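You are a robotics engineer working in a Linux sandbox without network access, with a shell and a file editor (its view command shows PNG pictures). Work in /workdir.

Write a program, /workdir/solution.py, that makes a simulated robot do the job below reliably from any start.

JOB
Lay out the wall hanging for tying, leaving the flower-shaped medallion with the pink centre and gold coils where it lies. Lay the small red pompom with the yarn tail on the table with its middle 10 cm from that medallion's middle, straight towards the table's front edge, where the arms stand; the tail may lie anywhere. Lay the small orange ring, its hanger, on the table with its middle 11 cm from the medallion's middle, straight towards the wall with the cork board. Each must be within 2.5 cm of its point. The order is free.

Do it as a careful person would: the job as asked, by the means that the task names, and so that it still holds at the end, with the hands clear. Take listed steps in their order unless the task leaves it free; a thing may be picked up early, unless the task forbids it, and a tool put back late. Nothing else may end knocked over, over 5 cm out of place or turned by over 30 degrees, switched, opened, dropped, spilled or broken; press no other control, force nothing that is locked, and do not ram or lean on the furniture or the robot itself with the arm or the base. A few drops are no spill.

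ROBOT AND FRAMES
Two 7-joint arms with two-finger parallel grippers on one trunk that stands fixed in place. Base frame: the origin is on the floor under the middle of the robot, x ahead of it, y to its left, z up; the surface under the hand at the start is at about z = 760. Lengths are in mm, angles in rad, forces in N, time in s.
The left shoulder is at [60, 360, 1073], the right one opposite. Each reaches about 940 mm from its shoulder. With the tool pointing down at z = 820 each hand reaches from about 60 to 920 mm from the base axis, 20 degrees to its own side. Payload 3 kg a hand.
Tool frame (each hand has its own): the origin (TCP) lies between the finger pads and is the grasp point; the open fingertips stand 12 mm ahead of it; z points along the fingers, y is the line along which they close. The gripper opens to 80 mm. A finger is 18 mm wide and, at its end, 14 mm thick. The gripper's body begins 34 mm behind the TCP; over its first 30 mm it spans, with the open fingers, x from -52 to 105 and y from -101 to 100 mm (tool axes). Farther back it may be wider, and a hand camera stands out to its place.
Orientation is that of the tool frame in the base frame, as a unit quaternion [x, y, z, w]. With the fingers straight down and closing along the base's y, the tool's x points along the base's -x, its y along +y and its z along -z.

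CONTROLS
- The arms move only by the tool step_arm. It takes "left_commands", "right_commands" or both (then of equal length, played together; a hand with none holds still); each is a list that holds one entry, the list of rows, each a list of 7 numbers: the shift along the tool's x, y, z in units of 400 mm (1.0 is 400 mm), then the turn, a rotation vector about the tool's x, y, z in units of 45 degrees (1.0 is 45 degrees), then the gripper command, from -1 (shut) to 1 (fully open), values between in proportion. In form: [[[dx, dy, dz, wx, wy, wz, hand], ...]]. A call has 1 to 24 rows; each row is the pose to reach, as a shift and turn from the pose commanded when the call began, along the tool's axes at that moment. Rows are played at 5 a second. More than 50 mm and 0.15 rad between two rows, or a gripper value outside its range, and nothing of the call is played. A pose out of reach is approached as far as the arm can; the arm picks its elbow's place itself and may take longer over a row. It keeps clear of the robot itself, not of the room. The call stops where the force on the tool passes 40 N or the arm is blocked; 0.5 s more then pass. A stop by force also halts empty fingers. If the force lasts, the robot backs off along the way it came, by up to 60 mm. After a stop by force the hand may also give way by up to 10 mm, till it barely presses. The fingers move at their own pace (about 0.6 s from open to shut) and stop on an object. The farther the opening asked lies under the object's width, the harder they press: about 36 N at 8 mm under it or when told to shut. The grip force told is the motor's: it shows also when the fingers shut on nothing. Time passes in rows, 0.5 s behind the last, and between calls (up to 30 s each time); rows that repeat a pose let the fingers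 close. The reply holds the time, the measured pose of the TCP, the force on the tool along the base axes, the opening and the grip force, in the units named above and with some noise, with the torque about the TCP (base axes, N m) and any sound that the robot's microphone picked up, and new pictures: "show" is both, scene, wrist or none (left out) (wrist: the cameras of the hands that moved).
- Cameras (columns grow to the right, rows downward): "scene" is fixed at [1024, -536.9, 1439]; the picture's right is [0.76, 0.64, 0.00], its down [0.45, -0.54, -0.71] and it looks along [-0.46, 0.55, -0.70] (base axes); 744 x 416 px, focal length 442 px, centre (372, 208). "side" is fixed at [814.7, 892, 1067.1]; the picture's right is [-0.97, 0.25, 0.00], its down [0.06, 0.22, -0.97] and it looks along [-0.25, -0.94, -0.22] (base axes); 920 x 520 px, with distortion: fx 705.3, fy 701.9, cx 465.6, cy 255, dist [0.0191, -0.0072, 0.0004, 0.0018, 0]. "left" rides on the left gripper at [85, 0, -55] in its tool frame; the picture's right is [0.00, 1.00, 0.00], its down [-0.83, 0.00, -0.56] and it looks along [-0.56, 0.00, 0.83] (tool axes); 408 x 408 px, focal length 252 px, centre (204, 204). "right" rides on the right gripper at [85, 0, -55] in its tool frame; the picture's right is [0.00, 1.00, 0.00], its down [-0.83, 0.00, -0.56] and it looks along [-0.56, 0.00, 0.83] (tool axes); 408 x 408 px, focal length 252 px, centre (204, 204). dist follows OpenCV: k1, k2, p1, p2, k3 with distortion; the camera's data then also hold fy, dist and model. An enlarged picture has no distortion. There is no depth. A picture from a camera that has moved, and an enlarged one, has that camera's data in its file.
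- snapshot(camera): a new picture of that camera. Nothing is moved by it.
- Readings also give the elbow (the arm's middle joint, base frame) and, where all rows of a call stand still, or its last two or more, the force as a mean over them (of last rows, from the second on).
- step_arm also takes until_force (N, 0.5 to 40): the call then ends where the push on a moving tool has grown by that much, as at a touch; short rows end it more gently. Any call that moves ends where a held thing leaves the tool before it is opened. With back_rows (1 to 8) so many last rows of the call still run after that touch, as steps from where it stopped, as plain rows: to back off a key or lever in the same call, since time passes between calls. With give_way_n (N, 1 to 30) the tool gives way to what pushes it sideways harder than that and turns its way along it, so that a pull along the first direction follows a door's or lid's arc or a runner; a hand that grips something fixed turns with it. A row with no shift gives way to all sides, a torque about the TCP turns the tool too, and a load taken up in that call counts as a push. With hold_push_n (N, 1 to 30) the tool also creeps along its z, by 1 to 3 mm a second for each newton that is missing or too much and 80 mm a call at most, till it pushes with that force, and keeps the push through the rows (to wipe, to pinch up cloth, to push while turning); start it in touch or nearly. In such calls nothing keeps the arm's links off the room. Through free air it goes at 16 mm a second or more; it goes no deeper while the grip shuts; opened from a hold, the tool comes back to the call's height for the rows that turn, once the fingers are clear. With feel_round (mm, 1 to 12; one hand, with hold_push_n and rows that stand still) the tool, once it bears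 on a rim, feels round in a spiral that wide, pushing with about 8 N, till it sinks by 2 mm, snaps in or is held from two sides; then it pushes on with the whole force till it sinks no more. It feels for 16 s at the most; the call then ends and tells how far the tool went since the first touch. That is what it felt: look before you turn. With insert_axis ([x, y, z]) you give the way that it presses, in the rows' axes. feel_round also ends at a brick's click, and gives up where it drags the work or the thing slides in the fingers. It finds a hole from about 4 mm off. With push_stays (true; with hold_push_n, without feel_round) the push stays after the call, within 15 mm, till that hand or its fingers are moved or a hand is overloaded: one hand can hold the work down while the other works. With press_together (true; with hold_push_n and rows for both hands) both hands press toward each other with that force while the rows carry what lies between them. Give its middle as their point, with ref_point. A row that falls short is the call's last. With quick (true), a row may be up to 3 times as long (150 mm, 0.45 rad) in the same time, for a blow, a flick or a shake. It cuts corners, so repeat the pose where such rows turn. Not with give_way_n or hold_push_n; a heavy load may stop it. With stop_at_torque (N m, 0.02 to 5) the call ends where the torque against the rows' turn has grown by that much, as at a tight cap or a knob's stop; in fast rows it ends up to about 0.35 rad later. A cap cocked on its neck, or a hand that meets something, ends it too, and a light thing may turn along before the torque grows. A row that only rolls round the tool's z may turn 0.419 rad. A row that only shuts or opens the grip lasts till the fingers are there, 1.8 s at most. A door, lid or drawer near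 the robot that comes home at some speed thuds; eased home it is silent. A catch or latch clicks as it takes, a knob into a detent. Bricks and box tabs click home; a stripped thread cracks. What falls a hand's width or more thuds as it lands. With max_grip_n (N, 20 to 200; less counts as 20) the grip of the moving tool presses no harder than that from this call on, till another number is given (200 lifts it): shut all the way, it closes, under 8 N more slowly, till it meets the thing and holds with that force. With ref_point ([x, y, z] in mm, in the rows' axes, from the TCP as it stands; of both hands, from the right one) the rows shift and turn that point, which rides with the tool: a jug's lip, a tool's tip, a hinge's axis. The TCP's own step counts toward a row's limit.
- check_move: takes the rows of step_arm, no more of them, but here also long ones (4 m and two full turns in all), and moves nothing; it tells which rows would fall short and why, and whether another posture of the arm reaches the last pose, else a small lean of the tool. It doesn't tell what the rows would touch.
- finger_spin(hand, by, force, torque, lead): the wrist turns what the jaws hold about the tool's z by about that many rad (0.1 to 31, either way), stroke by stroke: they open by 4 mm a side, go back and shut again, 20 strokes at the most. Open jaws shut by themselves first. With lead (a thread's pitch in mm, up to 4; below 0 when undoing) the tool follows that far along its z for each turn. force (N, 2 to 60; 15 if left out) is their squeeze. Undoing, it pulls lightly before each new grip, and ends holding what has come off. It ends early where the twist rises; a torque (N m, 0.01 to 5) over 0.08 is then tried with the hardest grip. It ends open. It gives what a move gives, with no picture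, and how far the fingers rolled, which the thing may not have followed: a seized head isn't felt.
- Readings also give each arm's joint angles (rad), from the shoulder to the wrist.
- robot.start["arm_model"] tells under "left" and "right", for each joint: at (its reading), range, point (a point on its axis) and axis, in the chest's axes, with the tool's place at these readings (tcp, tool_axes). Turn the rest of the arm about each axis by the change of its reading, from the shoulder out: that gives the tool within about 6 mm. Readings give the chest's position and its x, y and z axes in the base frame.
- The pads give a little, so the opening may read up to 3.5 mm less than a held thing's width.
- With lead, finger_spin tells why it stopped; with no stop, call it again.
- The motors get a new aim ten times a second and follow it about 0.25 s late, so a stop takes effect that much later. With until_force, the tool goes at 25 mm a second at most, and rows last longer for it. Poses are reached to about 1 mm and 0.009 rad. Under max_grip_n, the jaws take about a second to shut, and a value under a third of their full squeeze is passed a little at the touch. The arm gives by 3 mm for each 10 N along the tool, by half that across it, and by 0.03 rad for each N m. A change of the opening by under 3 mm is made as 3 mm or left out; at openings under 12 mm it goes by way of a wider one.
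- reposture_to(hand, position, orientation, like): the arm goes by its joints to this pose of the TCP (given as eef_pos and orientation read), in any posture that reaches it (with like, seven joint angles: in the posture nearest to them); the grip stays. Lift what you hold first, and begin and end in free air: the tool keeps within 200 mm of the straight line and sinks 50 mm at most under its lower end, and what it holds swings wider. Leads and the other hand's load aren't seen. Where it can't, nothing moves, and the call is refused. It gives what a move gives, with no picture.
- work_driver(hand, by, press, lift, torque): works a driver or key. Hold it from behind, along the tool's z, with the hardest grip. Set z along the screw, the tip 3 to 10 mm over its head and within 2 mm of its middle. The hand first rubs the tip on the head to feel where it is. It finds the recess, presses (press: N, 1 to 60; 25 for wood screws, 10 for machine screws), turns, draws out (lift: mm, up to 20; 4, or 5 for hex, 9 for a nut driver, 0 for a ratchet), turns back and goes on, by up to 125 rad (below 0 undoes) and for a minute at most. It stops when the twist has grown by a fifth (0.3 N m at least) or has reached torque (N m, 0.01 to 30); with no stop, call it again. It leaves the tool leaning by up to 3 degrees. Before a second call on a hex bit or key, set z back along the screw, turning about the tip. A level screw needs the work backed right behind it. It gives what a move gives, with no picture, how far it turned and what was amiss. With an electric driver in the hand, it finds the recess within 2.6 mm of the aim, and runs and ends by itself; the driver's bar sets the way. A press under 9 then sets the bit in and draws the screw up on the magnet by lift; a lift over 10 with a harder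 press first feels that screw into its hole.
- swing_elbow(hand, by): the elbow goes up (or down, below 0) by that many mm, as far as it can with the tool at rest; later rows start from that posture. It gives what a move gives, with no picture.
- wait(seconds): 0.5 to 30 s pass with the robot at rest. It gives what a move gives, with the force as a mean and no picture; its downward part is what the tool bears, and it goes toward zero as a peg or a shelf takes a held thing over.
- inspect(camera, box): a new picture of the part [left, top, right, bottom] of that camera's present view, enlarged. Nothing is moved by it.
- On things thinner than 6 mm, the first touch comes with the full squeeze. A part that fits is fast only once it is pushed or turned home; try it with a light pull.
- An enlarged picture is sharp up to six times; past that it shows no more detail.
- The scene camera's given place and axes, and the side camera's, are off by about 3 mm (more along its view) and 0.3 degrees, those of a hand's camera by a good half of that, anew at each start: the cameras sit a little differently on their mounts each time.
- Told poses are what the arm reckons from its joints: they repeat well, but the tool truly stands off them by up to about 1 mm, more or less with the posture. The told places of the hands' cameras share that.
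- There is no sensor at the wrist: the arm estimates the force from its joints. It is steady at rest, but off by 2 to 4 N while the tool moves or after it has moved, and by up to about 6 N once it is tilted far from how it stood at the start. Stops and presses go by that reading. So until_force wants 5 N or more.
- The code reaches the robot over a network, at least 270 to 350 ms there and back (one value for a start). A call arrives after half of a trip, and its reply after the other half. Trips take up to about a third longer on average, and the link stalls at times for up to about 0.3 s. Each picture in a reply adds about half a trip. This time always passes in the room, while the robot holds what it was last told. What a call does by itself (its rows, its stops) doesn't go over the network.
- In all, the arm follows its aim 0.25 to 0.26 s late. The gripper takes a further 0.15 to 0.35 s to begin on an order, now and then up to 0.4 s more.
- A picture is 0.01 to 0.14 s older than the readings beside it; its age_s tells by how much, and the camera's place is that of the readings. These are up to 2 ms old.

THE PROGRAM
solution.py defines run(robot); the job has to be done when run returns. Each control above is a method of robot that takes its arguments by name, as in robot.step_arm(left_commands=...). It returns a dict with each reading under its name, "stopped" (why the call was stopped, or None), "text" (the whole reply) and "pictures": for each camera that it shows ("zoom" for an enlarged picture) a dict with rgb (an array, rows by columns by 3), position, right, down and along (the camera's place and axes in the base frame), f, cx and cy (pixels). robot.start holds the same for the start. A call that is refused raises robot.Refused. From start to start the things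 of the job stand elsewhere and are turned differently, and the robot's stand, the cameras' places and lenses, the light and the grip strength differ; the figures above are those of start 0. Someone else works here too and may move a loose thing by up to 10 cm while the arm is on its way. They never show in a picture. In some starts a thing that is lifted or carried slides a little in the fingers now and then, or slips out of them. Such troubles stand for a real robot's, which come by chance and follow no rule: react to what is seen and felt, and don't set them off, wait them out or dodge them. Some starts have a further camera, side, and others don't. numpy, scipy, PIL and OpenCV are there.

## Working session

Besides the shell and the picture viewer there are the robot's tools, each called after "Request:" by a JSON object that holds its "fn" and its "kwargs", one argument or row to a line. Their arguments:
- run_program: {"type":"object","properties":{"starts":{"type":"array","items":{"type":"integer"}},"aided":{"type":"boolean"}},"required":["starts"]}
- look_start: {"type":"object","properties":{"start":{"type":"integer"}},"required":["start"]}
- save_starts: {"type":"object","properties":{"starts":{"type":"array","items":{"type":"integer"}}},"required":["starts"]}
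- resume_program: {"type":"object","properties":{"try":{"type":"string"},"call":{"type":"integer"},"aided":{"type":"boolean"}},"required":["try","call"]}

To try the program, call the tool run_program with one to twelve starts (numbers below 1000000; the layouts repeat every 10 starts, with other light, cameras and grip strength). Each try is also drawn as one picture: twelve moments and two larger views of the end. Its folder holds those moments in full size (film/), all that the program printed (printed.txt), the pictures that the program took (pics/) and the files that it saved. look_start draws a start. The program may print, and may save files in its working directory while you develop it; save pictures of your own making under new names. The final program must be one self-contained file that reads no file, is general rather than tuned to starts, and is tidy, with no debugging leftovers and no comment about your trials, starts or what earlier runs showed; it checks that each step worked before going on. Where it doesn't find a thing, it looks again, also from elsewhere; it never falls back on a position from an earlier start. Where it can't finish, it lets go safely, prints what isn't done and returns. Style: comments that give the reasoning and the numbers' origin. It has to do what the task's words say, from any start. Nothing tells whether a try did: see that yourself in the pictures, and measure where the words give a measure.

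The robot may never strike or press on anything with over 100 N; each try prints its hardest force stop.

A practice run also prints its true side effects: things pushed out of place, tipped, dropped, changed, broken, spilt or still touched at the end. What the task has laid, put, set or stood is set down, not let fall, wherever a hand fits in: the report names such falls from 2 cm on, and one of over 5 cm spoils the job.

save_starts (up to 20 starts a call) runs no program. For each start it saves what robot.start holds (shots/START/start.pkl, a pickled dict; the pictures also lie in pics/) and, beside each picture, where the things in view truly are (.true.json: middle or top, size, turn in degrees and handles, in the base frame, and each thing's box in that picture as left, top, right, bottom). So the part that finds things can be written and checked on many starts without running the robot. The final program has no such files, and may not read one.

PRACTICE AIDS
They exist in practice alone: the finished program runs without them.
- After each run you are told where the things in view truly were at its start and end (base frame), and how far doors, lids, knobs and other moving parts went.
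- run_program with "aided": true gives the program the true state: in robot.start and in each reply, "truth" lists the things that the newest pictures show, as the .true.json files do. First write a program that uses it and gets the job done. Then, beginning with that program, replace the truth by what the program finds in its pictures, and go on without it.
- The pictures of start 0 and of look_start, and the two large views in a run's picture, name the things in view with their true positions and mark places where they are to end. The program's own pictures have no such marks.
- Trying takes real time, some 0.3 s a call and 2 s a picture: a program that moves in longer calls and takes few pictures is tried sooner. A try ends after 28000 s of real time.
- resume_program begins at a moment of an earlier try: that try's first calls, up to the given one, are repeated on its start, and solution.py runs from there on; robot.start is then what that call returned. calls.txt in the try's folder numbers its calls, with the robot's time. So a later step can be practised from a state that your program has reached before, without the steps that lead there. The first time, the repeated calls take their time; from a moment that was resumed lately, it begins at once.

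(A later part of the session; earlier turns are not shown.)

Request:
{"fn": "run_program", "kwargs": {
  "starts": [1000,2311,3622,4933,5244,6555,7866,8177,9488,10799,11000,12346]
}}

```text
start 1000: the program ran to its end; ended at 72 s after 23 calls; force stops 0; side effects: none; picture: runs/017_start1000/film.png
truly, at the start (base frame, mm): pompom middle [654.0, 16.0, 775.0]; craft table top [705.0, 50.0, 760.0], turned -90.0 degrees; craft ring middle [575.0, -229.0, 764.0], turned -20.0 degrees; half-made medallion middle [621.0, -345.0, 765.0], turned -90.0 degrees; glass bangle middle [750.0, -310.0, 762.0], turned -25.0 degrees; plain paper coil middle [575.0, 430.0, 764.0], turned 62.0 degrees; red yarn tail middle [696.0, 155.0, 765.0]; gold paper coil middle [585.0, -425.0, 764.0], turned -10.0 degrees; plain paper coil middle [630.0, 440.0, 764.0], turned -20.0 degrees; bangle medallion middle [729.0, 185.0, 765.0], turned -90.0 degrees; plain paper coil middle [605.0, 485.0, 764.0], turned -157.0 degrees; gold paper coil middle [605.0, -465.0, 764.0], turned -42.0 degrees; plain paper coil middle [695.0, 455.0, 764.0], turned 3.0 degrees; card disc middle [835.0, -325.0, 760.0], turned -90.0 degrees; plain paper coil middle [680.0, 498.0, 764.0], turned -24.0 degrees; plain paper coil middle [730.0, 490.0, 764.0], turned -3.0 degrees
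truly, at the end (base frame, mm): pompom middle [626.0, 181.0, 776.0]; craft table top [705.0, 50.0, 760.0], turned -90.0 degrees; craft ring middle [839.0, 184.0, 764.0], turned -1.0 degrees; red yarn tail middle [681.0, 186.0, 765.0]; bangle medallion middle [729.0, 185.0, 765.0], turned -90.0 degrees; plain paper coil middle [575.0, 430.0, 764.0], turned 62.0 degrees; plain paper coil middle [630.0, 440.0, 764.0], turned -20.0 degrees; yellow yarn tail middle [913.0, 233.0, 762.0]; plain paper coil middle [695.0, 455.0, 764.0], turned 3.0 degrees; pompom middle [934.0, 125.0, 774.0]; plain paper coil middle [605.0, 485.0, 764.0], turned -157.0 degrees; gold paper coil middle [605.0, -465.0, 764.0], turned -42.0 degrees; gold paper coil middle [585.0, -425.0, 764.0], turned -10.0 degrees; plain paper coil middle [680.0, 498.0, 764.0], turned -24.0 degrees; plain paper coil middle [730.0, 490.0, 764.0], turned -3.0 degrees; pompom middle [951.0, 49.0, 776.0]
truly, parts that move: hot glue stick slides from 0 (shut) to 55 (open) mm: 0 at the start, 0 to 0 on the way, 0 at the end
The pompom lies 5 mm from its point.
The pompom lies 5 mm from its point.
The ring lies 2 mm from its point.
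Done: the pompom and the ring lie on their points.

start 2311: the program ran to its end; ended at 69 s after 23 calls; force stops 0; side effects: none; picture: runs/017_start2311/film.png
truly, at the start (base frame, mm): pompom middle [654.0, 116.0, 775.0]; craft table top [705.0, 150.0, 760.0], turned -90.0 degrees; craft ring middle [663.0, 33.0, 764.0], turned 126.0 degrees; half-made medallion middle [621.0, -245.0, 765.0], turned -90.0 degrees; gold paper coil middle [585.0, -325.0, 764.0], turned -10.0 degrees; plain paper coil middle [575.0, 530.0, 764.0], turned 62.0 degrees; red yarn tail middle [696.0, 255.0, 765.0]; glass bangle middle [750.0, -210.0, 762.0], turned -25.0 degrees; bangle medallion middle [730.0, 285.0, 765.0], turned -90.0 degrees; plain paper coil middle [630.0, 540.0, 764.0], turned -20.0 degrees; gold paper coil middle [605.0, -365.0, 764.0], turned -42.0 degrees; plain paper coil middle [605.0, 585.0, 764.0], turned -157.0 degrees; plain paper coil middle [695.0, 555.0, 764.0], turned 3.0 degrees
truly, at the end (base frame, mm): pompom middle [626.0, 282.0, 776.0]; craft table top [705.0, 150.0, 760.0], turned -90.0 degrees; craft ring middle [841.0, 284.0, 764.0], turned 125.0 degrees; red yarn tail middle [682.0, 286.0, 765.0]; bangle medallion middle [730.0, 285.0, 765.0], turned -90.0 degrees; yarn trimming middle [737.0, 128.0, 761.0], turned -90.0 degrees; plain paper coil middle [630.0, 540.0, 764.0], turned -20.0 degrees; plain paper coil middle [575.0, 530.0, 764.0], turned 62.0 degrees; yellow yarn tail middle [914.0, 333.0, 762.0]; plain paper coil middle [695.0, 555.0, 764.0], turned 3.0 degrees; pompom middle [934.0, 225.0, 774.0]; plain paper coil middle [605.0, 585.0, 764.0], turned -157.0 degrees; plain paper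 coil middle [680.0, 598.0, 764.0], turned -24.0 degrees; plain paper coil middle [730.0, 590.0, 764.0], turned -3.0 degrees; pompom middle [951.0, 149.0, 776.0]; glass bangle middle [992.0, 335.0, 762.0], turned -84.0 degrees
truly, parts that move: hot glue stick slides from 0 (shut) to 55 (open) mm: 0 at the start, 0 to 0 on the way, 0 at the end
The pompom lies 6 mm from its point.
The pompom lies 7 mm from its point.
The ring lies 4 mm from its point.
Done: the pompom and the ring lie on their points.

start 3622: the program ran to its end; ended at 67 s after 22 calls; force stops 0; side effects: none; picture: runs/017_start3622/film.png
truly, at the start (base frame, mm): pompom middle [604.0, -34.0, 775.0]; craft table top [655.0, 0.0, 760.0], turned -90.0 degrees; craft ring middle [657.0, -127.0, 764.0], turned 62.0 degrees; plain paper coil middle [525.0, 380.0, 764.0], turned 62.0 degrees; red yarn tail middle [646.0, 105.0, 765.0]; bangle medallion middle [679.0, 135.0, 765.0], turned -90.0 degrees; plain paper coil middle [580.0, 390.0, 764.0], turned -20.0 degrees; plain paper coil middle [555.0, 435.0, 764.0], turned -157.0 degrees; half-made medallion middle [571.0, -395.0, 765.0], turned -90.0 degrees; plain paper coil middle [645.0, 405.0, 764.0], turned 3.0 degrees; glass bangle middle [700.0, -360.0, 762.0], turned -25.0 degrees; plain paper coil middle [630.0, 448.0, 764.0], turned -24.0 degrees; plain paper coil middle [680.0, 440.0, 764.0], turned -3.0 degrees; gold paper coil middle [535.0, -475.0, 764.0], turned -10.0 degrees; newspaper tube middle [616.0, 502.0, 763.0], turned 0.0 degrees; card disc middle [785.0, -375.0, 760.0], turned -90.0 degrees
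truly, at the end (base frame, mm): pompom middle [576.0, 131.0, 776.0]; craft table top [655.0, 0.0, 760.0], turned -90.0 degrees; craft ring middle [791.0, 137.0, 764.0], turned 59.0 degrees; red yarn tail middle [633.0, 135.0, 765.0]; bangle medallion middle [679.0, 135.0, 765.0], turned -90.0 degrees; plain paper coil middle [580.0, 390.0, 764.0], turned -20.0 degrees; plain paper coil middle [525.0, 380.0, 764.0], turned 62.0 degrees; gold paper coil middle [535.0, -475.0, 764.0], turned -10.0 degrees; gold paper coil middle [555.0, -515.0, 764.0], turned -42.0 degrees; yellow yarn tail middle [863.0, 183.0, 762.0]; plain paper coil middle [645.0, 405.0, 764.0], turned 3.0 degrees; pompom middle [884.0, 75.0, 774.0]; plain paper coil middle [555.0, 435.0, 764.0], turned -157.0 degrees; plain paper coil middle [630.0, 448.0, 764.0], turned -24.0 degrees; plain paper coil middle [680.0, 440.0, 764.0], turned -3.0 degrees; hot glue stick middle [700.0, -647.0, 864.0], slid to 0.0 (shut 0.0, open 55.0)
truly, parts that move: hot glue stick slides from 0 (shut) to 55 (open) mm: 0 at the start, 0 to 0 on the way, 0 at the end
The pompom lies 6 mm from its point.
The pompom lies 6 mm from its point.
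The ring lies 3 mm from its point.
Done: the pompom and the ring lie on their points.

start 4933: the program ran to its end; ended at 68 s after 23 calls; force stops 0; side effects: none; picture: runs/017_start4933/film.png
truly, at the start (base frame, mm): pompom middle [604.0, 66.0, 775.0]; craft table top [655.0, 100.0, 760.0], turned -90.0 degrees; craft ring middle [485.0, 103.0, 764.0], turned 3.0 degrees; plain paper coil middle [525.0, 480.0, 764.0], turned 62.0 degrees; plain paper coil middle [580.0, 490.0, 764.0], turned -20.0 degrees; plain paper coil middle [555.0, 535.0, 764.0], turned -157.0 degrees; plain paper coil middle [645.0, 505.0, 764.0], turned 3.0 degrees; half-made medallion middle [571.0, -295.0, 765.0], turned -90.0 degrees; plain paper coil middle [630.0, 548.0, 764.0], turned -24.0 degrees; red yarn tail middle [646.0, 205.0, 765.0]; bangle medallion middle [680.0, 235.0, 765.0], turned -90.0 degrees; plain paper coil middle [680.0, 540.0, 764.0], turned -3.0 degrees; newspaper tube middle [616.0, 602.0, 763.0], turned 0.0 degrees; yarn trimming middle [760.0, 41.0, 761.0], turned -90.0 degrees; glass bangle middle [700.0, -260.0, 762.0], turned -25.0 degrees; newspaper tube middle [621.0, 619.0, 763.0], turned 0.0 degrees
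truly, at the end (base frame, mm): pompom middle [577.0, 233.0, 775.0]; craft table top [655.0, 100.0, 760.0], turned -90.0 degrees; craft ring middle [789.0, 236.0, 764.0], turned 3.0 degrees; red yarn tail middle [633.0, 237.0, 765.0]; bangle medallion middle [680.0, 235.0, 765.0], turned -90.0 degrees; yarn trimming middle [760.0, 41.0, 761.0], turned -90.0 degrees; plain paper coil middle [580.0, 490.0, 764.0], turned -20.0 degrees; plain paper coil middle [525.0, 480.0, 764.0], turned 62.0 degrees; yellow yarn tail middle [864.0, 283.0, 762.0]; plain paper coil middle [645.0, 505.0, 764.0], turned 3.0 degrees; pompom middle [884.0, 175.0, 774.0]; gold paper coil middle [555.0, -415.0, 764.0], turned -42.0 degrees; plain paper coil middle [555.0, 535.0, 764.0], turned -157.0 degrees; hot glue stick middle [700.0, -547.0, 864.0], slid to 0.0 (shut 0.0, open 55.0); gold paper coil middle [535.0, -375.0, 764.0], turned -10.0 degrees; plain paper coil middle [630.0, 548.0, 764.0], turned -24.0 degrees
truly, parts that move: hot glue stick slides from 0 (shut) to 55 (open) mm: 0 at the start, 0 to 0 on the way, 0 at the end
The pompom lies 3 mm from its point.
The pompom lies 3 mm from its point.
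The ring lies 0 mm from its point.
Done: the pompom and the ring lie on their points.

start 5244: the program ran to its end; ended at 67 s after 23 calls; force stops 0; side effects: none; picture: runs/017_start5244/film.png
truly, at the start (base frame, mm): pompom middle [604.0, 66.0, 775.0]; craft table top [655.0, 100.0, 760.0], turned -90.0 degrees; craft ring middle [608.0, -29.0, 764.0], turned -68.0 degrees; plain paper coil middle [525.0, 480.0, 764.0], turned 62.0 degrees; plain paper coil middle [580.0, 490.0, 764.0], turned -20.0 degrees; half-made medallion middle [571.0, -295.0, 765.0], turned -90.0 degrees; red yarn tail middle [646.0, 205.0, 765.0]; plain paper coil middle [555.0, 535.0, 764.0], turned -157.0 degrees; bangle medallion middle [680.0, 235.0, 765.0], turned -90.0 degrees; glass bangle middle [700.0, -260.0, 762.0], turned -25.0 degrees; plain paper coil middle [645.0, 505.0, 764.0], turned 3.0 degrees; gold paper coil middle [535.0, -375.0, 764.0], turned -10.0 degrees; plain paper coil middle [630.0, 548.0, 764.0], turned -24.0 degrees; gold paper coil middle [555.0, -415.0, 764.0], turned -42.0 degrees; plain paper coil middle [680.0, 540.0, 764.0], turned -3.0 degrees; newspaper tube middle [616.0, 602.0, 763.0], turned 0.0 degrees
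truly, at the end (base frame, mm): pompom middle [576.0, 229.0, 776.0]; craft table top [655.0, 100.0, 760.0], turned -90.0 degrees; craft ring middle [789.0, 233.0, 764.0], turned -69.0 degrees; red yarn tail middle [631.0, 235.0, 765.0]; bangle medallion middle [680.0, 235.0, 765.0], turned -90.0 degrees; plain paper coil middle [580.0, 490.0, 764.0], turned -20.0 degrees; plain paper coil middle [525.0, 480.0, 764.0], turned 62.0 degrees; yellow yarn tail middle [864.0, 283.0, 762.0]; plain paper coil middle [645.0, 505.0, 764.0], turned 3.0 degrees; pompom middle [884.0, 175.0, 774.0]; gold paper coil middle [555.0, -415.0, 764.0], turned -42.0 degrees; hot glue stick middle [700.0, -547.0, 864.0], slid to 0.0 (shut 0.0, open 55.0); plain paper coil middle [555.0, 535.0, 764.0], turned -157.0 degrees; gold paper coil middle [535.0, -375.0, 764.0], turned -10.0 degrees; plain paper coil middle [630.0, 548.0, 764.0], turned -24.0 degrees; plain paper coil middle [680.0, 540.0, 764.0], turned -3.0 degrees
truly, parts that move: hot glue stick slides from 0 (shut) to 55 (open) mm: 0 at the start, 0 to 0 on the way, 0 at the end
The pompom lies 6 mm from its point.
The pompom lies 6 mm from its point.
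The ring lies 2 mm from its point.
Done: the pompom and the ring lie on their points.

start 6555: the program ran to its end; ended at 68 s after 23 calls; force stops 0; side effects: none; picture: runs/017_start6555/film.png
truly, at the start (base frame, mm): pompom middle [604.0, 66.0, 775.0]; craft table top [655.0, 100.0, 760.0], turned -90.0 degrees; craft ring middle [621.0, -61.0, 764.0], turned 54.0 degrees; red yarn tail middle [646.0, 205.0, 765.0]; half-made medallion middle [571.0, -295.0, 765.0], turned -90.0 degrees; bangle medallion middle [679.0, 235.0, 765.0], turned -90.0 degrees; plain paper coil middle [525.0, 480.0, 764.0], turned 62.0 degrees; plain paper coil middle [580.0, 490.0, 764.0], turned -20.0 degrees; glass bangle middle [700.0, -260.0, 762.0], turned -25.0 degrees; plain paper coil middle [645.0, 505.0, 764.0], turned 3.0 degrees; plain paper coil middle [555.0, 535.0, 764.0], turned -157.0 degrees; gold paper coil middle [535.0, -375.0, 764.0], turned -10.0 degrees; plain paper coil middle [630.0, 548.0, 764.0], turned -23.0 degrees; plain paper coil middle [680.0, 540.0, 764.0], turned -3.0 degrees; gold paper coil middle [555.0, -415.0, 764.0], turned -42.0 degrees; card disc middle [785.0, -275.0, 760.0], turned -90.0 degrees
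truly, at the end (base frame, mm): pompom middle [575.0, 231.0, 776.0]; craft table top [655.0, 100.0, 760.0], turned -90.0 degrees; craft ring middle [789.0, 235.0, 764.0], turned 55.0 degrees; red yarn tail middle [632.0, 234.0, 765.0]; bangle medallion middle [679.0, 235.0, 765.0], turned -90.0 degrees; plain paper coil middle [580.0, 490.0, 764.0], turned -20.0 degrees; plain paper coil middle [525.0, 480.0, 764.0], turned 62.0 degrees; yellow yarn tail middle [863.0, 283.0, 762.0]; plain paper coil middle [645.0, 505.0, 764.0], turned 3.0 degrees; pompom middle [884.0, 175.0, 774.0]; gold paper coil middle [555.0, -415.0, 764.0], turned -42.0 degrees; plain paper coil middle [555.0, 535.0, 764.0], turned -157.0 degrees; hot glue stick middle [700.0, -546.0, 864.0], slid to 0.0 (shut 0.0, open 55.0); gold paper coil middle [535.0, -375.0, 764.0], turned -10.0 degrees; plain paper coil middle [630.0, 548.0, 764.0], turned -23.0 degrees; plain paper coil middle [680.0, 540.0, 764.0], turned -3.0 degrees
truly, parts that move: hot glue stick slides from 0 (shut) to 55 (open) mm: 0 at the start, 0 to 0 on the way, 0 at the end; glue gun trigger turns from 0 (shut) to 17 (open) degrees: -0 at the start, -0 to -0 on the way, -0 at the end
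The pompom lies 7 mm from its point.
The pompom lies 7 mm from its point.
The ring lies 1 mm from its point.
Done: the pompom and the ring lie on their points.

start 7866: the program ran to its end; ended at 73 s after 23 calls; force stops 0; side effects: none; picture: runs/017_start7866/film.png
truly, at the start (base frame, mm): pompom middle [604.0, 66.0, 775.0]; craft table top [655.0, 100.0, 760.0], turned -90.0 degrees; craft ring middle [479.0, -141.0, 764.0], turned -56.0 degrees; glass bangle middle [700.0, -260.0, 762.0], turned -25.0 degrees; half-made medallion middle [571.0, -295.0, 765.0], turned -90.0 degrees; plain paper coil middle [525.0, 480.0, 764.0], turned 62.0 degrees; card disc middle [785.0, -275.0, 760.0], turned -90.0 degrees; red yarn tail middle [646.0, 205.0, 765.0]; plain paper coil middle [580.0, 490.0, 764.0], turned -20.0 degrees; bangle medallion middle [680.0, 235.0, 765.0], turned -90.0 degrees; plain paper coil middle [555.0, 535.0, 764.0], turned -157.0 degrees; gold paper coil middle [535.0, -375.0, 764.0], turned -10.0 degrees; gold paper coil middle [555.0, -415.0, 764.0], turned -42.0 degrees; plain paper coil middle [645.0, 505.0, 764.0], turned 3.0 degrees; card disc middle [875.0, -295.0, 760.0], turned -90.0 degrees; glue gun middle [700.0, -486.0, 815.0], turned -90.0 degrees
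truly, at the end (base frame, mm): pompom middle [577.0, 232.0, 776.0]; craft table top [655.0, 100.0, 760.0], turned -90.0 degrees; craft ring middle [789.0, 236.0, 764.0], turned -54.0 degrees; red yarn tail middle [633.0, 236.0, 765.0]; bangle medallion middle [680.0, 235.0, 765.0], turned -90.0 degrees; plain paper coil middle [580.0, 490.0, 764.0], turned -20.0 degrees; plain paper coil middle [525.0, 480.0, 764.0], turned 62.0 degrees; yellow yarn tail middle [864.0, 283.0, 762.0]; plain paper coil middle [645.0, 505.0, 764.0], turned 3.0 degrees; pompom middle [884.0, 175.0, 774.0]; gold paper coil middle [555.0, -415.0, 764.0], turned -42.0 degrees; plain paper coil middle [555.0, 535.0, 764.0], turned -157.0 degrees; hot glue stick middle [700.0, -547.0, 864.0], slid to 0.0 (shut 0.0, open 55.0); gold paper coil middle [535.0, -375.0, 764.0], turned -10.0 degrees; plain paper coil middle [630.0, 548.0, 764.0], turned -24.0 degrees; plain paper coil middle [680.0, 540.0, 764.0], turned -3.0 degrees
truly, parts that move: hot glue stick slides from 0 (shut) to 55 (open) mm: 0 at the start, 0 to 0 on the way, 0 at the end; glue gun trigger turns from 0 (shut) to 17 (open) degrees: -0 at the start, -0 to -0 on the way, -0 at the end
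The pompom lies 4 mm from its point.
The pompom lies 4 mm from its point.
The ring lies 2 mm from its point.
Done: the pompom and the ring lie on their points.

start 8177: the program ran to its end; ended at 65 s after 22 calls; force stops 0; side effects: none; picture: runs/017_start8177/film.png
truly, at the start (base frame, mm): pompom middle [604.0, 66.0, 775.0]; craft table top [655.0, 100.0, 760.0], turned -90.0 degrees; craft ring middle [642.0, -20.0, 764.0], turned -92.0 degrees; red yarn tail middle [646.0, 205.0, 765.0]; glass bangle middle [700.0, -260.0, 762.0], turned -25.0 degrees; bangle medallion middle [679.0, 235.0, 765.0], turned -90.0 degrees; half-made medallion middle [571.0, -295.0, 765.0], turned -90.0 degrees; plain paper coil middle [525.0, 480.0, 764.0], turned 62.0 degrees; card disc middle [785.0, -275.0, 760.0], turned -90.0 degrees; plain paper coil middle [580.0, 490.0, 764.0], turned -20.0 degrees; plain paper coil middle [555.0, 535.0, 764.0], turned -157.0 degrees; plain paper coil middle [645.0, 505.0, 764.0], turned 3.0 degrees; card disc middle [875.0, -295.0, 760.0], turned -90.0 degrees; green yarn tail middle [879.0, -8.0, 762.0]; plain paper coil middle [630.0, 548.0, 764.0], turned -23.0 degrees; plain paper coil middle [680.0, 540.0, 764.0], turned -3.0 degrees
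truly, at the end (base frame, mm): pompom middle [581.0, 233.0, 776.0]; craft table top [655.0, 100.0, 760.0], turned -90.0 degrees; craft ring middle [789.0, 238.0, 764.0], turned -95.0 degrees; red yarn tail middle [633.0, 237.0, 765.0]; bangle medallion middle [679.0, 235.0, 765.0], turned -90.0 degrees; plain paper coil middle [580.0, 490.0, 764.0], turned -20.0 degrees; plain paper coil middle [525.0, 480.0, 764.0], turned 62.0 degrees; yellow yarn tail middle [863.0, 283.0, 762.0]; plain paper coil middle [645.0, 505.0, 764.0], turned 3.0 degrees; pompom middle [884.0, 175.0, 774.0]; gold paper coil middle [555.0, -415.0, 764.0], turned -42.0 degrees; plain paper coil middle [555.0, 535.0, 764.0], turned -157.0 degrees; hot glue stick middle [700.0, -546.0, 864.0], slid to 0.0 (shut 0.0, open 55.0); gold paper coil middle [535.0, -375.0, 764.0], turned -10.0 degrees; plain paper coil middle [630.0, 548.0, 764.0], turned -23.0 degrees; plain paper coil middle [680.0, 540.0, 764.0], turned -3.0 degrees
truly, parts that move: hot glue stick slides from 0 (shut) to 55 (open) mm: 0 at the start, 0 to 0 on the way, 0 at the end
The pompom lies 1 mm from its point.
The pompom lies 1 mm from its point.
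The ring lies 2 mm from its point.
Done: the pompom and the ring lie on their points.

start 9488: the program ran to its end; ended at 68 s after 23 calls; force stops 0; side effects: none; picture: runs/017_start9488/film.png
truly, at the start (base frame, mm): pompom middle [654.0, 66.0, 775.0]; craft table top [705.0, 100.0, 760.0], turned -90.0 degrees; craft ring middle [627.0, 10.0, 764.0], turned -10.0 degrees; plain paper coil middle [575.0, 480.0, 764.0], turned 62.0 degrees; red yarn tail middle [696.0, 205.0, 765.0]; plain paper coil middle [630.0, 490.0, 764.0], turned -20.0 degrees; bangle medallion middle [730.0, 235.0, 765.0], turned -90.0 degrees; plain paper coil middle [605.0, 535.0, 764.0], turned -157.0 degrees; plain paper coil middle [695.0, 505.0, 764.0], turned 3.0 degrees; half-made medallion middle [621.0, -295.0, 765.0], turned -90.0 degrees; plain paper coil middle [680.0, 548.0, 764.0], turned -24.0 degrees; gold paper coil middle [585.0, -375.0, 764.0], turned -10.0 degrees; plain paper coil middle [730.0, 540.0, 764.0], turned -3.0 degrees; yarn trimming middle [737.0, 78.0, 761.0], turned -90.0 degrees; newspaper tube middle [666.0, 602.0, 763.0], turned 0.0 degrees; glass bangle middle [750.0, -260.0, 762.0], turned -25.0 degrees
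truly, at the end (base frame, mm): pompom middle [627.0, 231.0, 776.0]; craft table top [705.0, 100.0, 760.0], turned -90.0 degrees; craft ring middle [838.0, 236.0, 764.0], turned -8.0 degrees; red yarn tail middle [681.0, 237.0, 765.0]; bangle medallion middle [730.0, 235.0, 765.0], turned -90.0 degrees; yarn trimming middle [737.0, 78.0, 761.0], turned -90.0 degrees; yarn trimming middle [828.0, 69.0, 761.0], turned -90.0 degrees; plain paper coil middle [575.0, 480.0, 764.0], turned 62.0 degrees; plain paper coil middle [630.0, 490.0, 764.0], turned -20.0 degrees; yellow yarn tail middle [914.0, 283.0, 762.0]; plain paper coil middle [695.0, 505.0, 764.0], turned 3.0 degrees; pompom middle [934.0, 175.0, 774.0]; plain paper coil middle [605.0, 535.0, 764.0], turned -157.0 degrees; plain paper coil middle [680.0, 548.0, 764.0], turned -24.0 degrees; plain paper coil middle [730.0, 540.0, 764.0], turned -3.0 degrees; pompom middle [951.0, 99.0, 776.0]
truly, parts that move: hot glue stick slides from 0 (shut) to 55 (open) mm: 0 at the start, 0 to 0 on the way, 0 at the end
The pompom lies 5 mm from its point.
The pompom lies 5 mm from its point.
The ring lies 1 mm from its point.
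Done: the pompom and the ring lie on their points.

start 10799: the program ran to its end; ended at 70 s after 23 calls; force stops 0; side effects: none; picture: runs/017_start10799/film.png
truly, at the start (base frame, mm): pompom middle [604.0, 66.0, 775.0]; craft table top [655.0, 100.0, 760.0], turned -90.0 degrees; craft ring middle [540.0, -87.0, 764.0], turned -37.0 degrees; plain paper coil middle [525.0, 480.0, 764.0], turned 62.0 degrees; half-made medallion middle [571.0, -295.0, 765.0], turned -90.0 degrees; plain paper coil middle [580.0, 490.0, 764.0], turned -20.0 degrees; plain paper coil middle [645.0, 505.0, 764.0], turned 3.0 degrees; plain paper coil middle [555.0, 535.0, 764.0], turned -157.0 degrees; plain paper coil middle [630.0, 548.0, 764.0], turned -24.0 degrees; plain paper coil middle [680.0, 540.0, 764.0], turned -3.0 degrees; glass bangle middle [700.0, -260.0, 762.0], turned -25.0 degrees; bangle medallion middle [680.0, 235.0, 765.0], turned -90.0 degrees; red yarn tail middle [646.0, 205.0, 765.0]; newspaper tube middle [616.0, 602.0, 763.0], turned 0.0 degrees; gold paper coil middle [535.0, -375.0, 764.0], turned -10.0 degrees; newspaper tube middle [621.0, 619.0, 763.0], turned 0.0 degrees
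truly, at the end (base frame, mm): pompom middle [575.0, 230.0, 776.0]; craft table top [655.0, 100.0, 760.0], turned -90.0 degrees; craft ring middle [789.0, 235.0, 764.0], turned -35.0 degrees; red yarn tail middle [631.0, 234.0, 765.0]; bangle medallion middle [680.0, 235.0, 765.0], turned -90.0 degrees; plain paper coil middle [580.0, 490.0, 764.0], turned -20.0 degrees; plain paper coil middle [525.0, 480.0, 764.0], turned 62.0 degrees; yellow yarn tail middle [864.0, 283.0, 762.0]; plain paper coil middle [645.0, 505.0, 764.0], turned 3.0 degrees; pompom middle [884.0, 175.0, 774.0]; gold paper coil middle [555.0, -415.0, 764.0], turned -42.0 degrees; hot glue stick middle [700.0, -547.0, 864.0], slid to 0.0 (shut 0.0, open 55.0); plain paper coil middle [555.0, 535.0, 764.0], turned -157.0 degrees; gold paper coil middle [535.0, -375.0, 764.0], turned -10.0 degrees; plain paper coil middle [630.0, 548.0, 764.0], turned -24.0 degrees; plain paper coil middle [680.0, 540.0, 764.0], turned -3.0 degrees
truly, parts that move: hot glue stick slides from 0 (shut) to 55 (open) mm: 0 at the start, 0 to 0 on the way, 0 at the end
The pompom lies 8 mm from its point.
The pompom lies 8 mm from its point.
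The ring lies 2 mm from its point.
Done: the pompom and the ring lie on their points.

start 11000: the program ran to its end; ended at 73 s after 23 calls; force stops 0; side effects: none; picture: runs/017_start11000/film.png
truly, at the start (base frame, mm): pompom middle [654.0, 16.0, 775.0]; craft table top [705.0, 50.0, 760.0], turned -90.0 degrees; craft ring middle [575.0, -229.0, 764.0], turned -20.0 degrees; red yarn tail middle [696.0, 155.0, 765.0]; bangle medallion middle [729.0, 185.0, 765.0], turned -90.0 degrees; plain paper coil middle [575.0, 430.0, 764.0], turned 62.0 degrees; plain paper coil middle [630.0, 440.0, 764.0], turned -20.0 degrees; half-made medallion middle [621.0, -345.0, 765.0], turned -90.0 degrees; plain paper coil middle [695.0, 455.0, 764.0], turned 3.0 degrees; plain paper coil middle [605.0, 485.0, 764.0], turned -157.0 degrees; plain paper coil middle [680.0, 498.0, 764.0], turned -24.0 degrees; gold paper coil middle [585.0, -425.0, 764.0], turned -10.0 degrees; plain paper coil middle [730.0, 490.0, 764.0], turned -3.0 degrees; glass bangle middle [750.0, -310.0, 762.0], turned -25.0 degrees; yellow yarn tail middle [913.0, 233.0, 762.0]; gold paper coil middle [605.0, -465.0, 764.0], turned -42.0 degrees
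truly, at the end (base frame, mm): pompom middle [626.0, 182.0, 776.0]; craft table top [705.0, 50.0, 760.0], turned -90.0 degrees; craft ring middle [840.0, 186.0, 764.0], turned 0.0 degrees; red yarn tail middle [682.0, 185.0, 765.0]; bangle medallion middle [729.0, 185.0, 765.0], turned -90.0 degrees; plain paper coil middle [630.0, 440.0, 764.0], turned -20.0 degrees; plain paper coil middle [575.0, 430.0, 764.0], turned 62.0 degrees; yellow yarn tail middle [913.0, 233.0, 762.0]; plain paper coil middle [695.0, 455.0, 764.0], turned 3.0 degrees; pompom middle [934.0, 125.0, 774.0]; plain paper coil middle [605.0, 485.0, 764.0], turned -157.0 degrees; gold paper coil middle [605.0, -465.0, 764.0], turned -42.0 degrees; gold paper coil middle [585.0, -425.0, 764.0], turned -10.0 degrees; plain paper coil middle [680.0, 498.0, 764.0], turned -24.0 degrees; plain paper coil middle [730.0, 490.0, 764.0], turned -3.0 degrees; pompom middle [951.0, 49.0, 776.0]
truly, parts that move: hot glue stick slides from 0 (shut) to 55 (open) mm: 0 at the start, 0 to 0 on the way, 0 at the end; glue gun trigger turns from 0 (shut) to 17 (open) degrees: -0 at the start, -0 to -0 on the way, -0 at the end
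The pompom lies 5 mm from its point.
The pompom lies 5 mm from its point.
The ring lies 1 mm from its point.
Done: the pompom and the ring lie on their points.

start 12346: the program ran to its end; ended at 71 s after 23 calls; force stops 0; side effects: none; picture: runs/017_start12346/film.png
truly, at the start (base frame, mm): pompom middle [604.0, 66.0, 775.0]; craft table top [655.0, 100.0, 760.0], turned -90.0 degrees; craft ring middle [479.0, -141.0, 764.0], turned -56.0 degrees; half-made medallion middle [571.0, -295.0, 765.0], turned -90.0 degrees; red yarn tail middle [646.0, 205.0, 765.0]; glass bangle middle [700.0, -260.0, 762.0], turned -25.0 degrees; gold paper coil middle [535.0, -375.0, 764.0], turned -10.0 degrees; bangle medallion middle [680.0, 235.0, 765.0], turned -90.0 degrees; plain paper coil middle [525.0, 480.0, 764.0], turned 62.0 degrees; gold paper coil middle [555.0, -415.0, 764.0], turned -42.0 degrees; plain paper coil middle [580.0, 490.0, 764.0], turned -20.0 degrees; card disc middle [785.0, -275.0, 760.0], turned -90.0 degrees; plain paper coil middle [555.0, 535.0, 764.0], turned -157.0 degrees; plain paper coil middle [645.0, 505.0, 764.0], turned 3.0 degrees; glue gun middle [700.0, -486.0, 815.0], turned -90.0 degrees; glue gun trigger middle [700.0, -496.0, 806.0], turned to -0.0 degrees (shut 0.0, open 17.0)
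truly, at the end (base frame, mm): pompom middle [576.0, 232.0, 776.0]; craft table top [655.0, 100.0, 760.0], turned -90.0 degrees; craft ring middle [790.0, 235.0, 764.0], turned -54.0 degrees; red yarn tail middle [632.0, 236.0, 765.0]; bangle medallion middle [680.0, 235.0, 765.0], turned -90.0 degrees; yarn trimming middle [687.0, 78.0, 761.0], turned -90.0 degrees; plain paper coil middle [580.0, 490.0, 764.0], turned -20.0 degrees; plain paper coil middle [525.0, 480.0, 764.0], turned 62.0 degrees; yellow yarn tail middle [864.0, 283.0, 762.0]; plain paper coil middle [645.0, 505.0, 764.0], turned 3.0 degrees; pompom middle [884.0, 175.0, 774.0]; gold paper coil middle [555.0, -415.0, 764.0], turned -42.0 degrees; plain paper coil middle [555.0, 535.0, 764.0], turned -157.0 degrees; hot glue stick middle [700.0, -547.0, 864.0], slid to 0.0 (shut 0.0, open 55.0); gold paper coil middle [535.0, -375.0, 764.0], turned -10.0 degrees; plain paper coil middle [630.0, 548.0, 764.0], turned -24.0 degrees
truly, parts that move: glue gun trigger turns from 0 (shut) to 17 (open) degrees: -0 at the start, -0 to -0 on the way, -0 at the end; hot glue stick slides from 0 (shut) to 55 (open) mm: 0 at the start, 0 to 0 on the way, 0 at the end
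The pompom lies 6 mm from its point.
The pompom lies 6 mm from its point.
The ring lies 2 mm from its point.
Done: the pompom and the ring lie on their points.
```

```bash
cd /workdir && python - <<'EOF'
import numpy as np
from PIL import Image
# true end places as reported: medallion, pompom, ring
E={1000:((729,185),(626,181),(839,184)),2311:((730,285),(626,282),(841,284)),3622:((679,135),(576,131),(791,137)),4933:((680,235),(577,233),(789,236)),
5244:((680,235),(576,229),(789,233)),6555:((679,235),(575,231),(789,235)),7866:((680,235),(577,232),(789,236)),8177:((679,235),(581,233),(789,238)),
9488:((730,235),(627,231),(838,236)),10799:((680,235),(575,230),(789,235)),11000:((729,185),(626,182),(840,186)),12346:((680,235),(576,232),(790,235))}
for s,(m,p,r) in E.items():
    m=np.array(m); print(s, round(np.linalg.norm(p-m-[-100,0]),1), round(np.linalg.norm(r-m-[110,0]),1))
import glob
ims=[Image.open(sorted(glob.glob(f'runs/017_start{s}/pics/*_left.png'))[-1]).convert('RGB').resize((320,320)) for s in E]
M=Image.new('RGB',(1280,960))
for i,im in enumerate(ims): M.paste(im,(320*(i%4),320*(i//4)))
M.save('dev/final_views.png')
EOF
md5sum solution.py runs/017_start1000/solution.py
```

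```text
1000 5.0 1.0
2311 5.0 1.4
3622 5.0 2.8
4933 3.6 1.4
5244 7.2 2.2
6555 5.7 0.0
7866 4.2 1.4
8177 2.8 3.0
9488 5.0 2.2
10799 7.1 1.0
11000 4.2 1.4
12346 5.0 0.0
969dd8890fe842f76c157179dab15ec8  solution.py
969dd8890fe842f76c157179dab15ec8  runs/017_start1000/solution.py
```

View /workdir/dev/final_views.png

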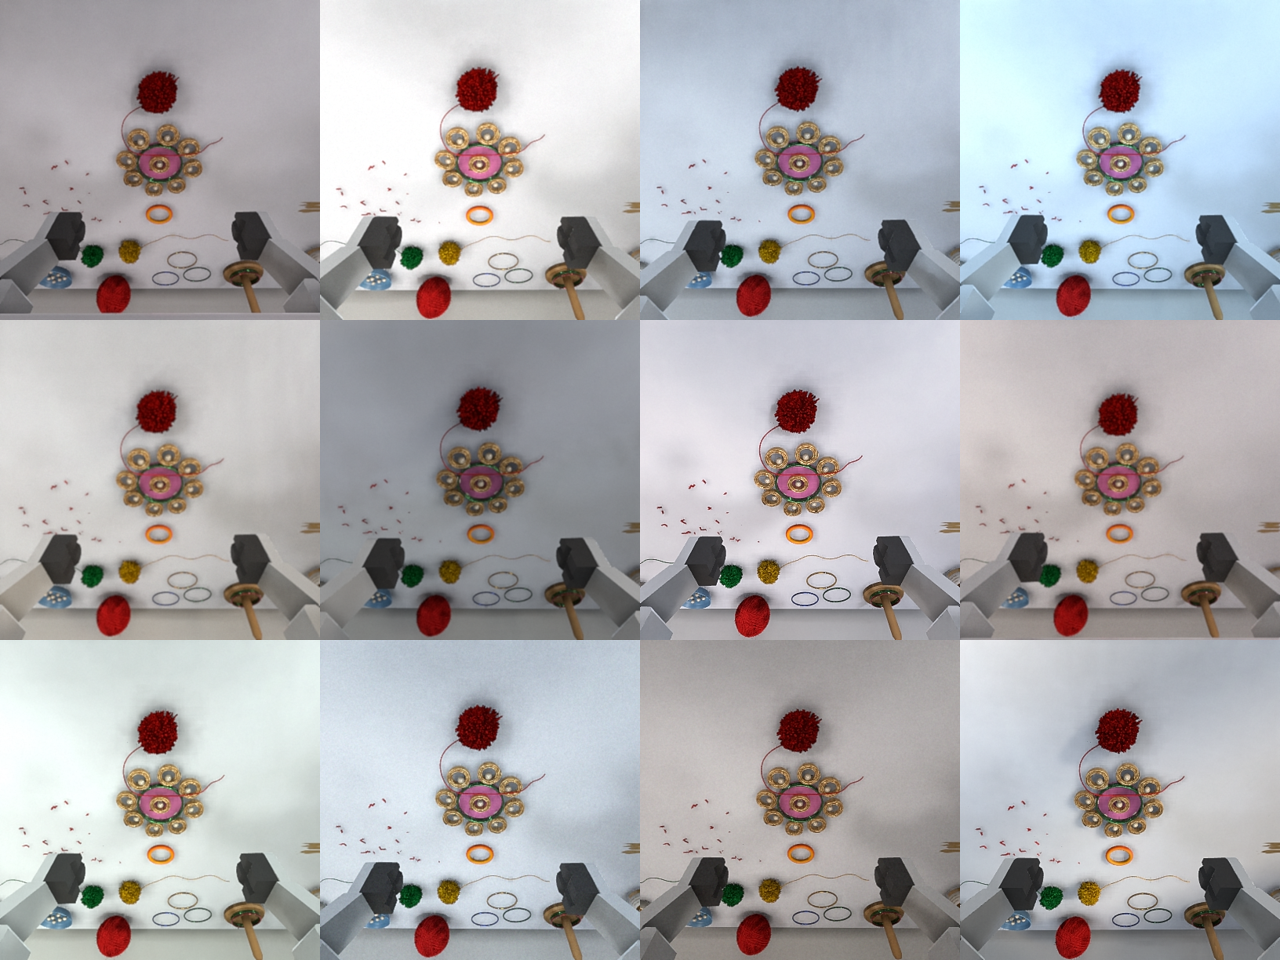

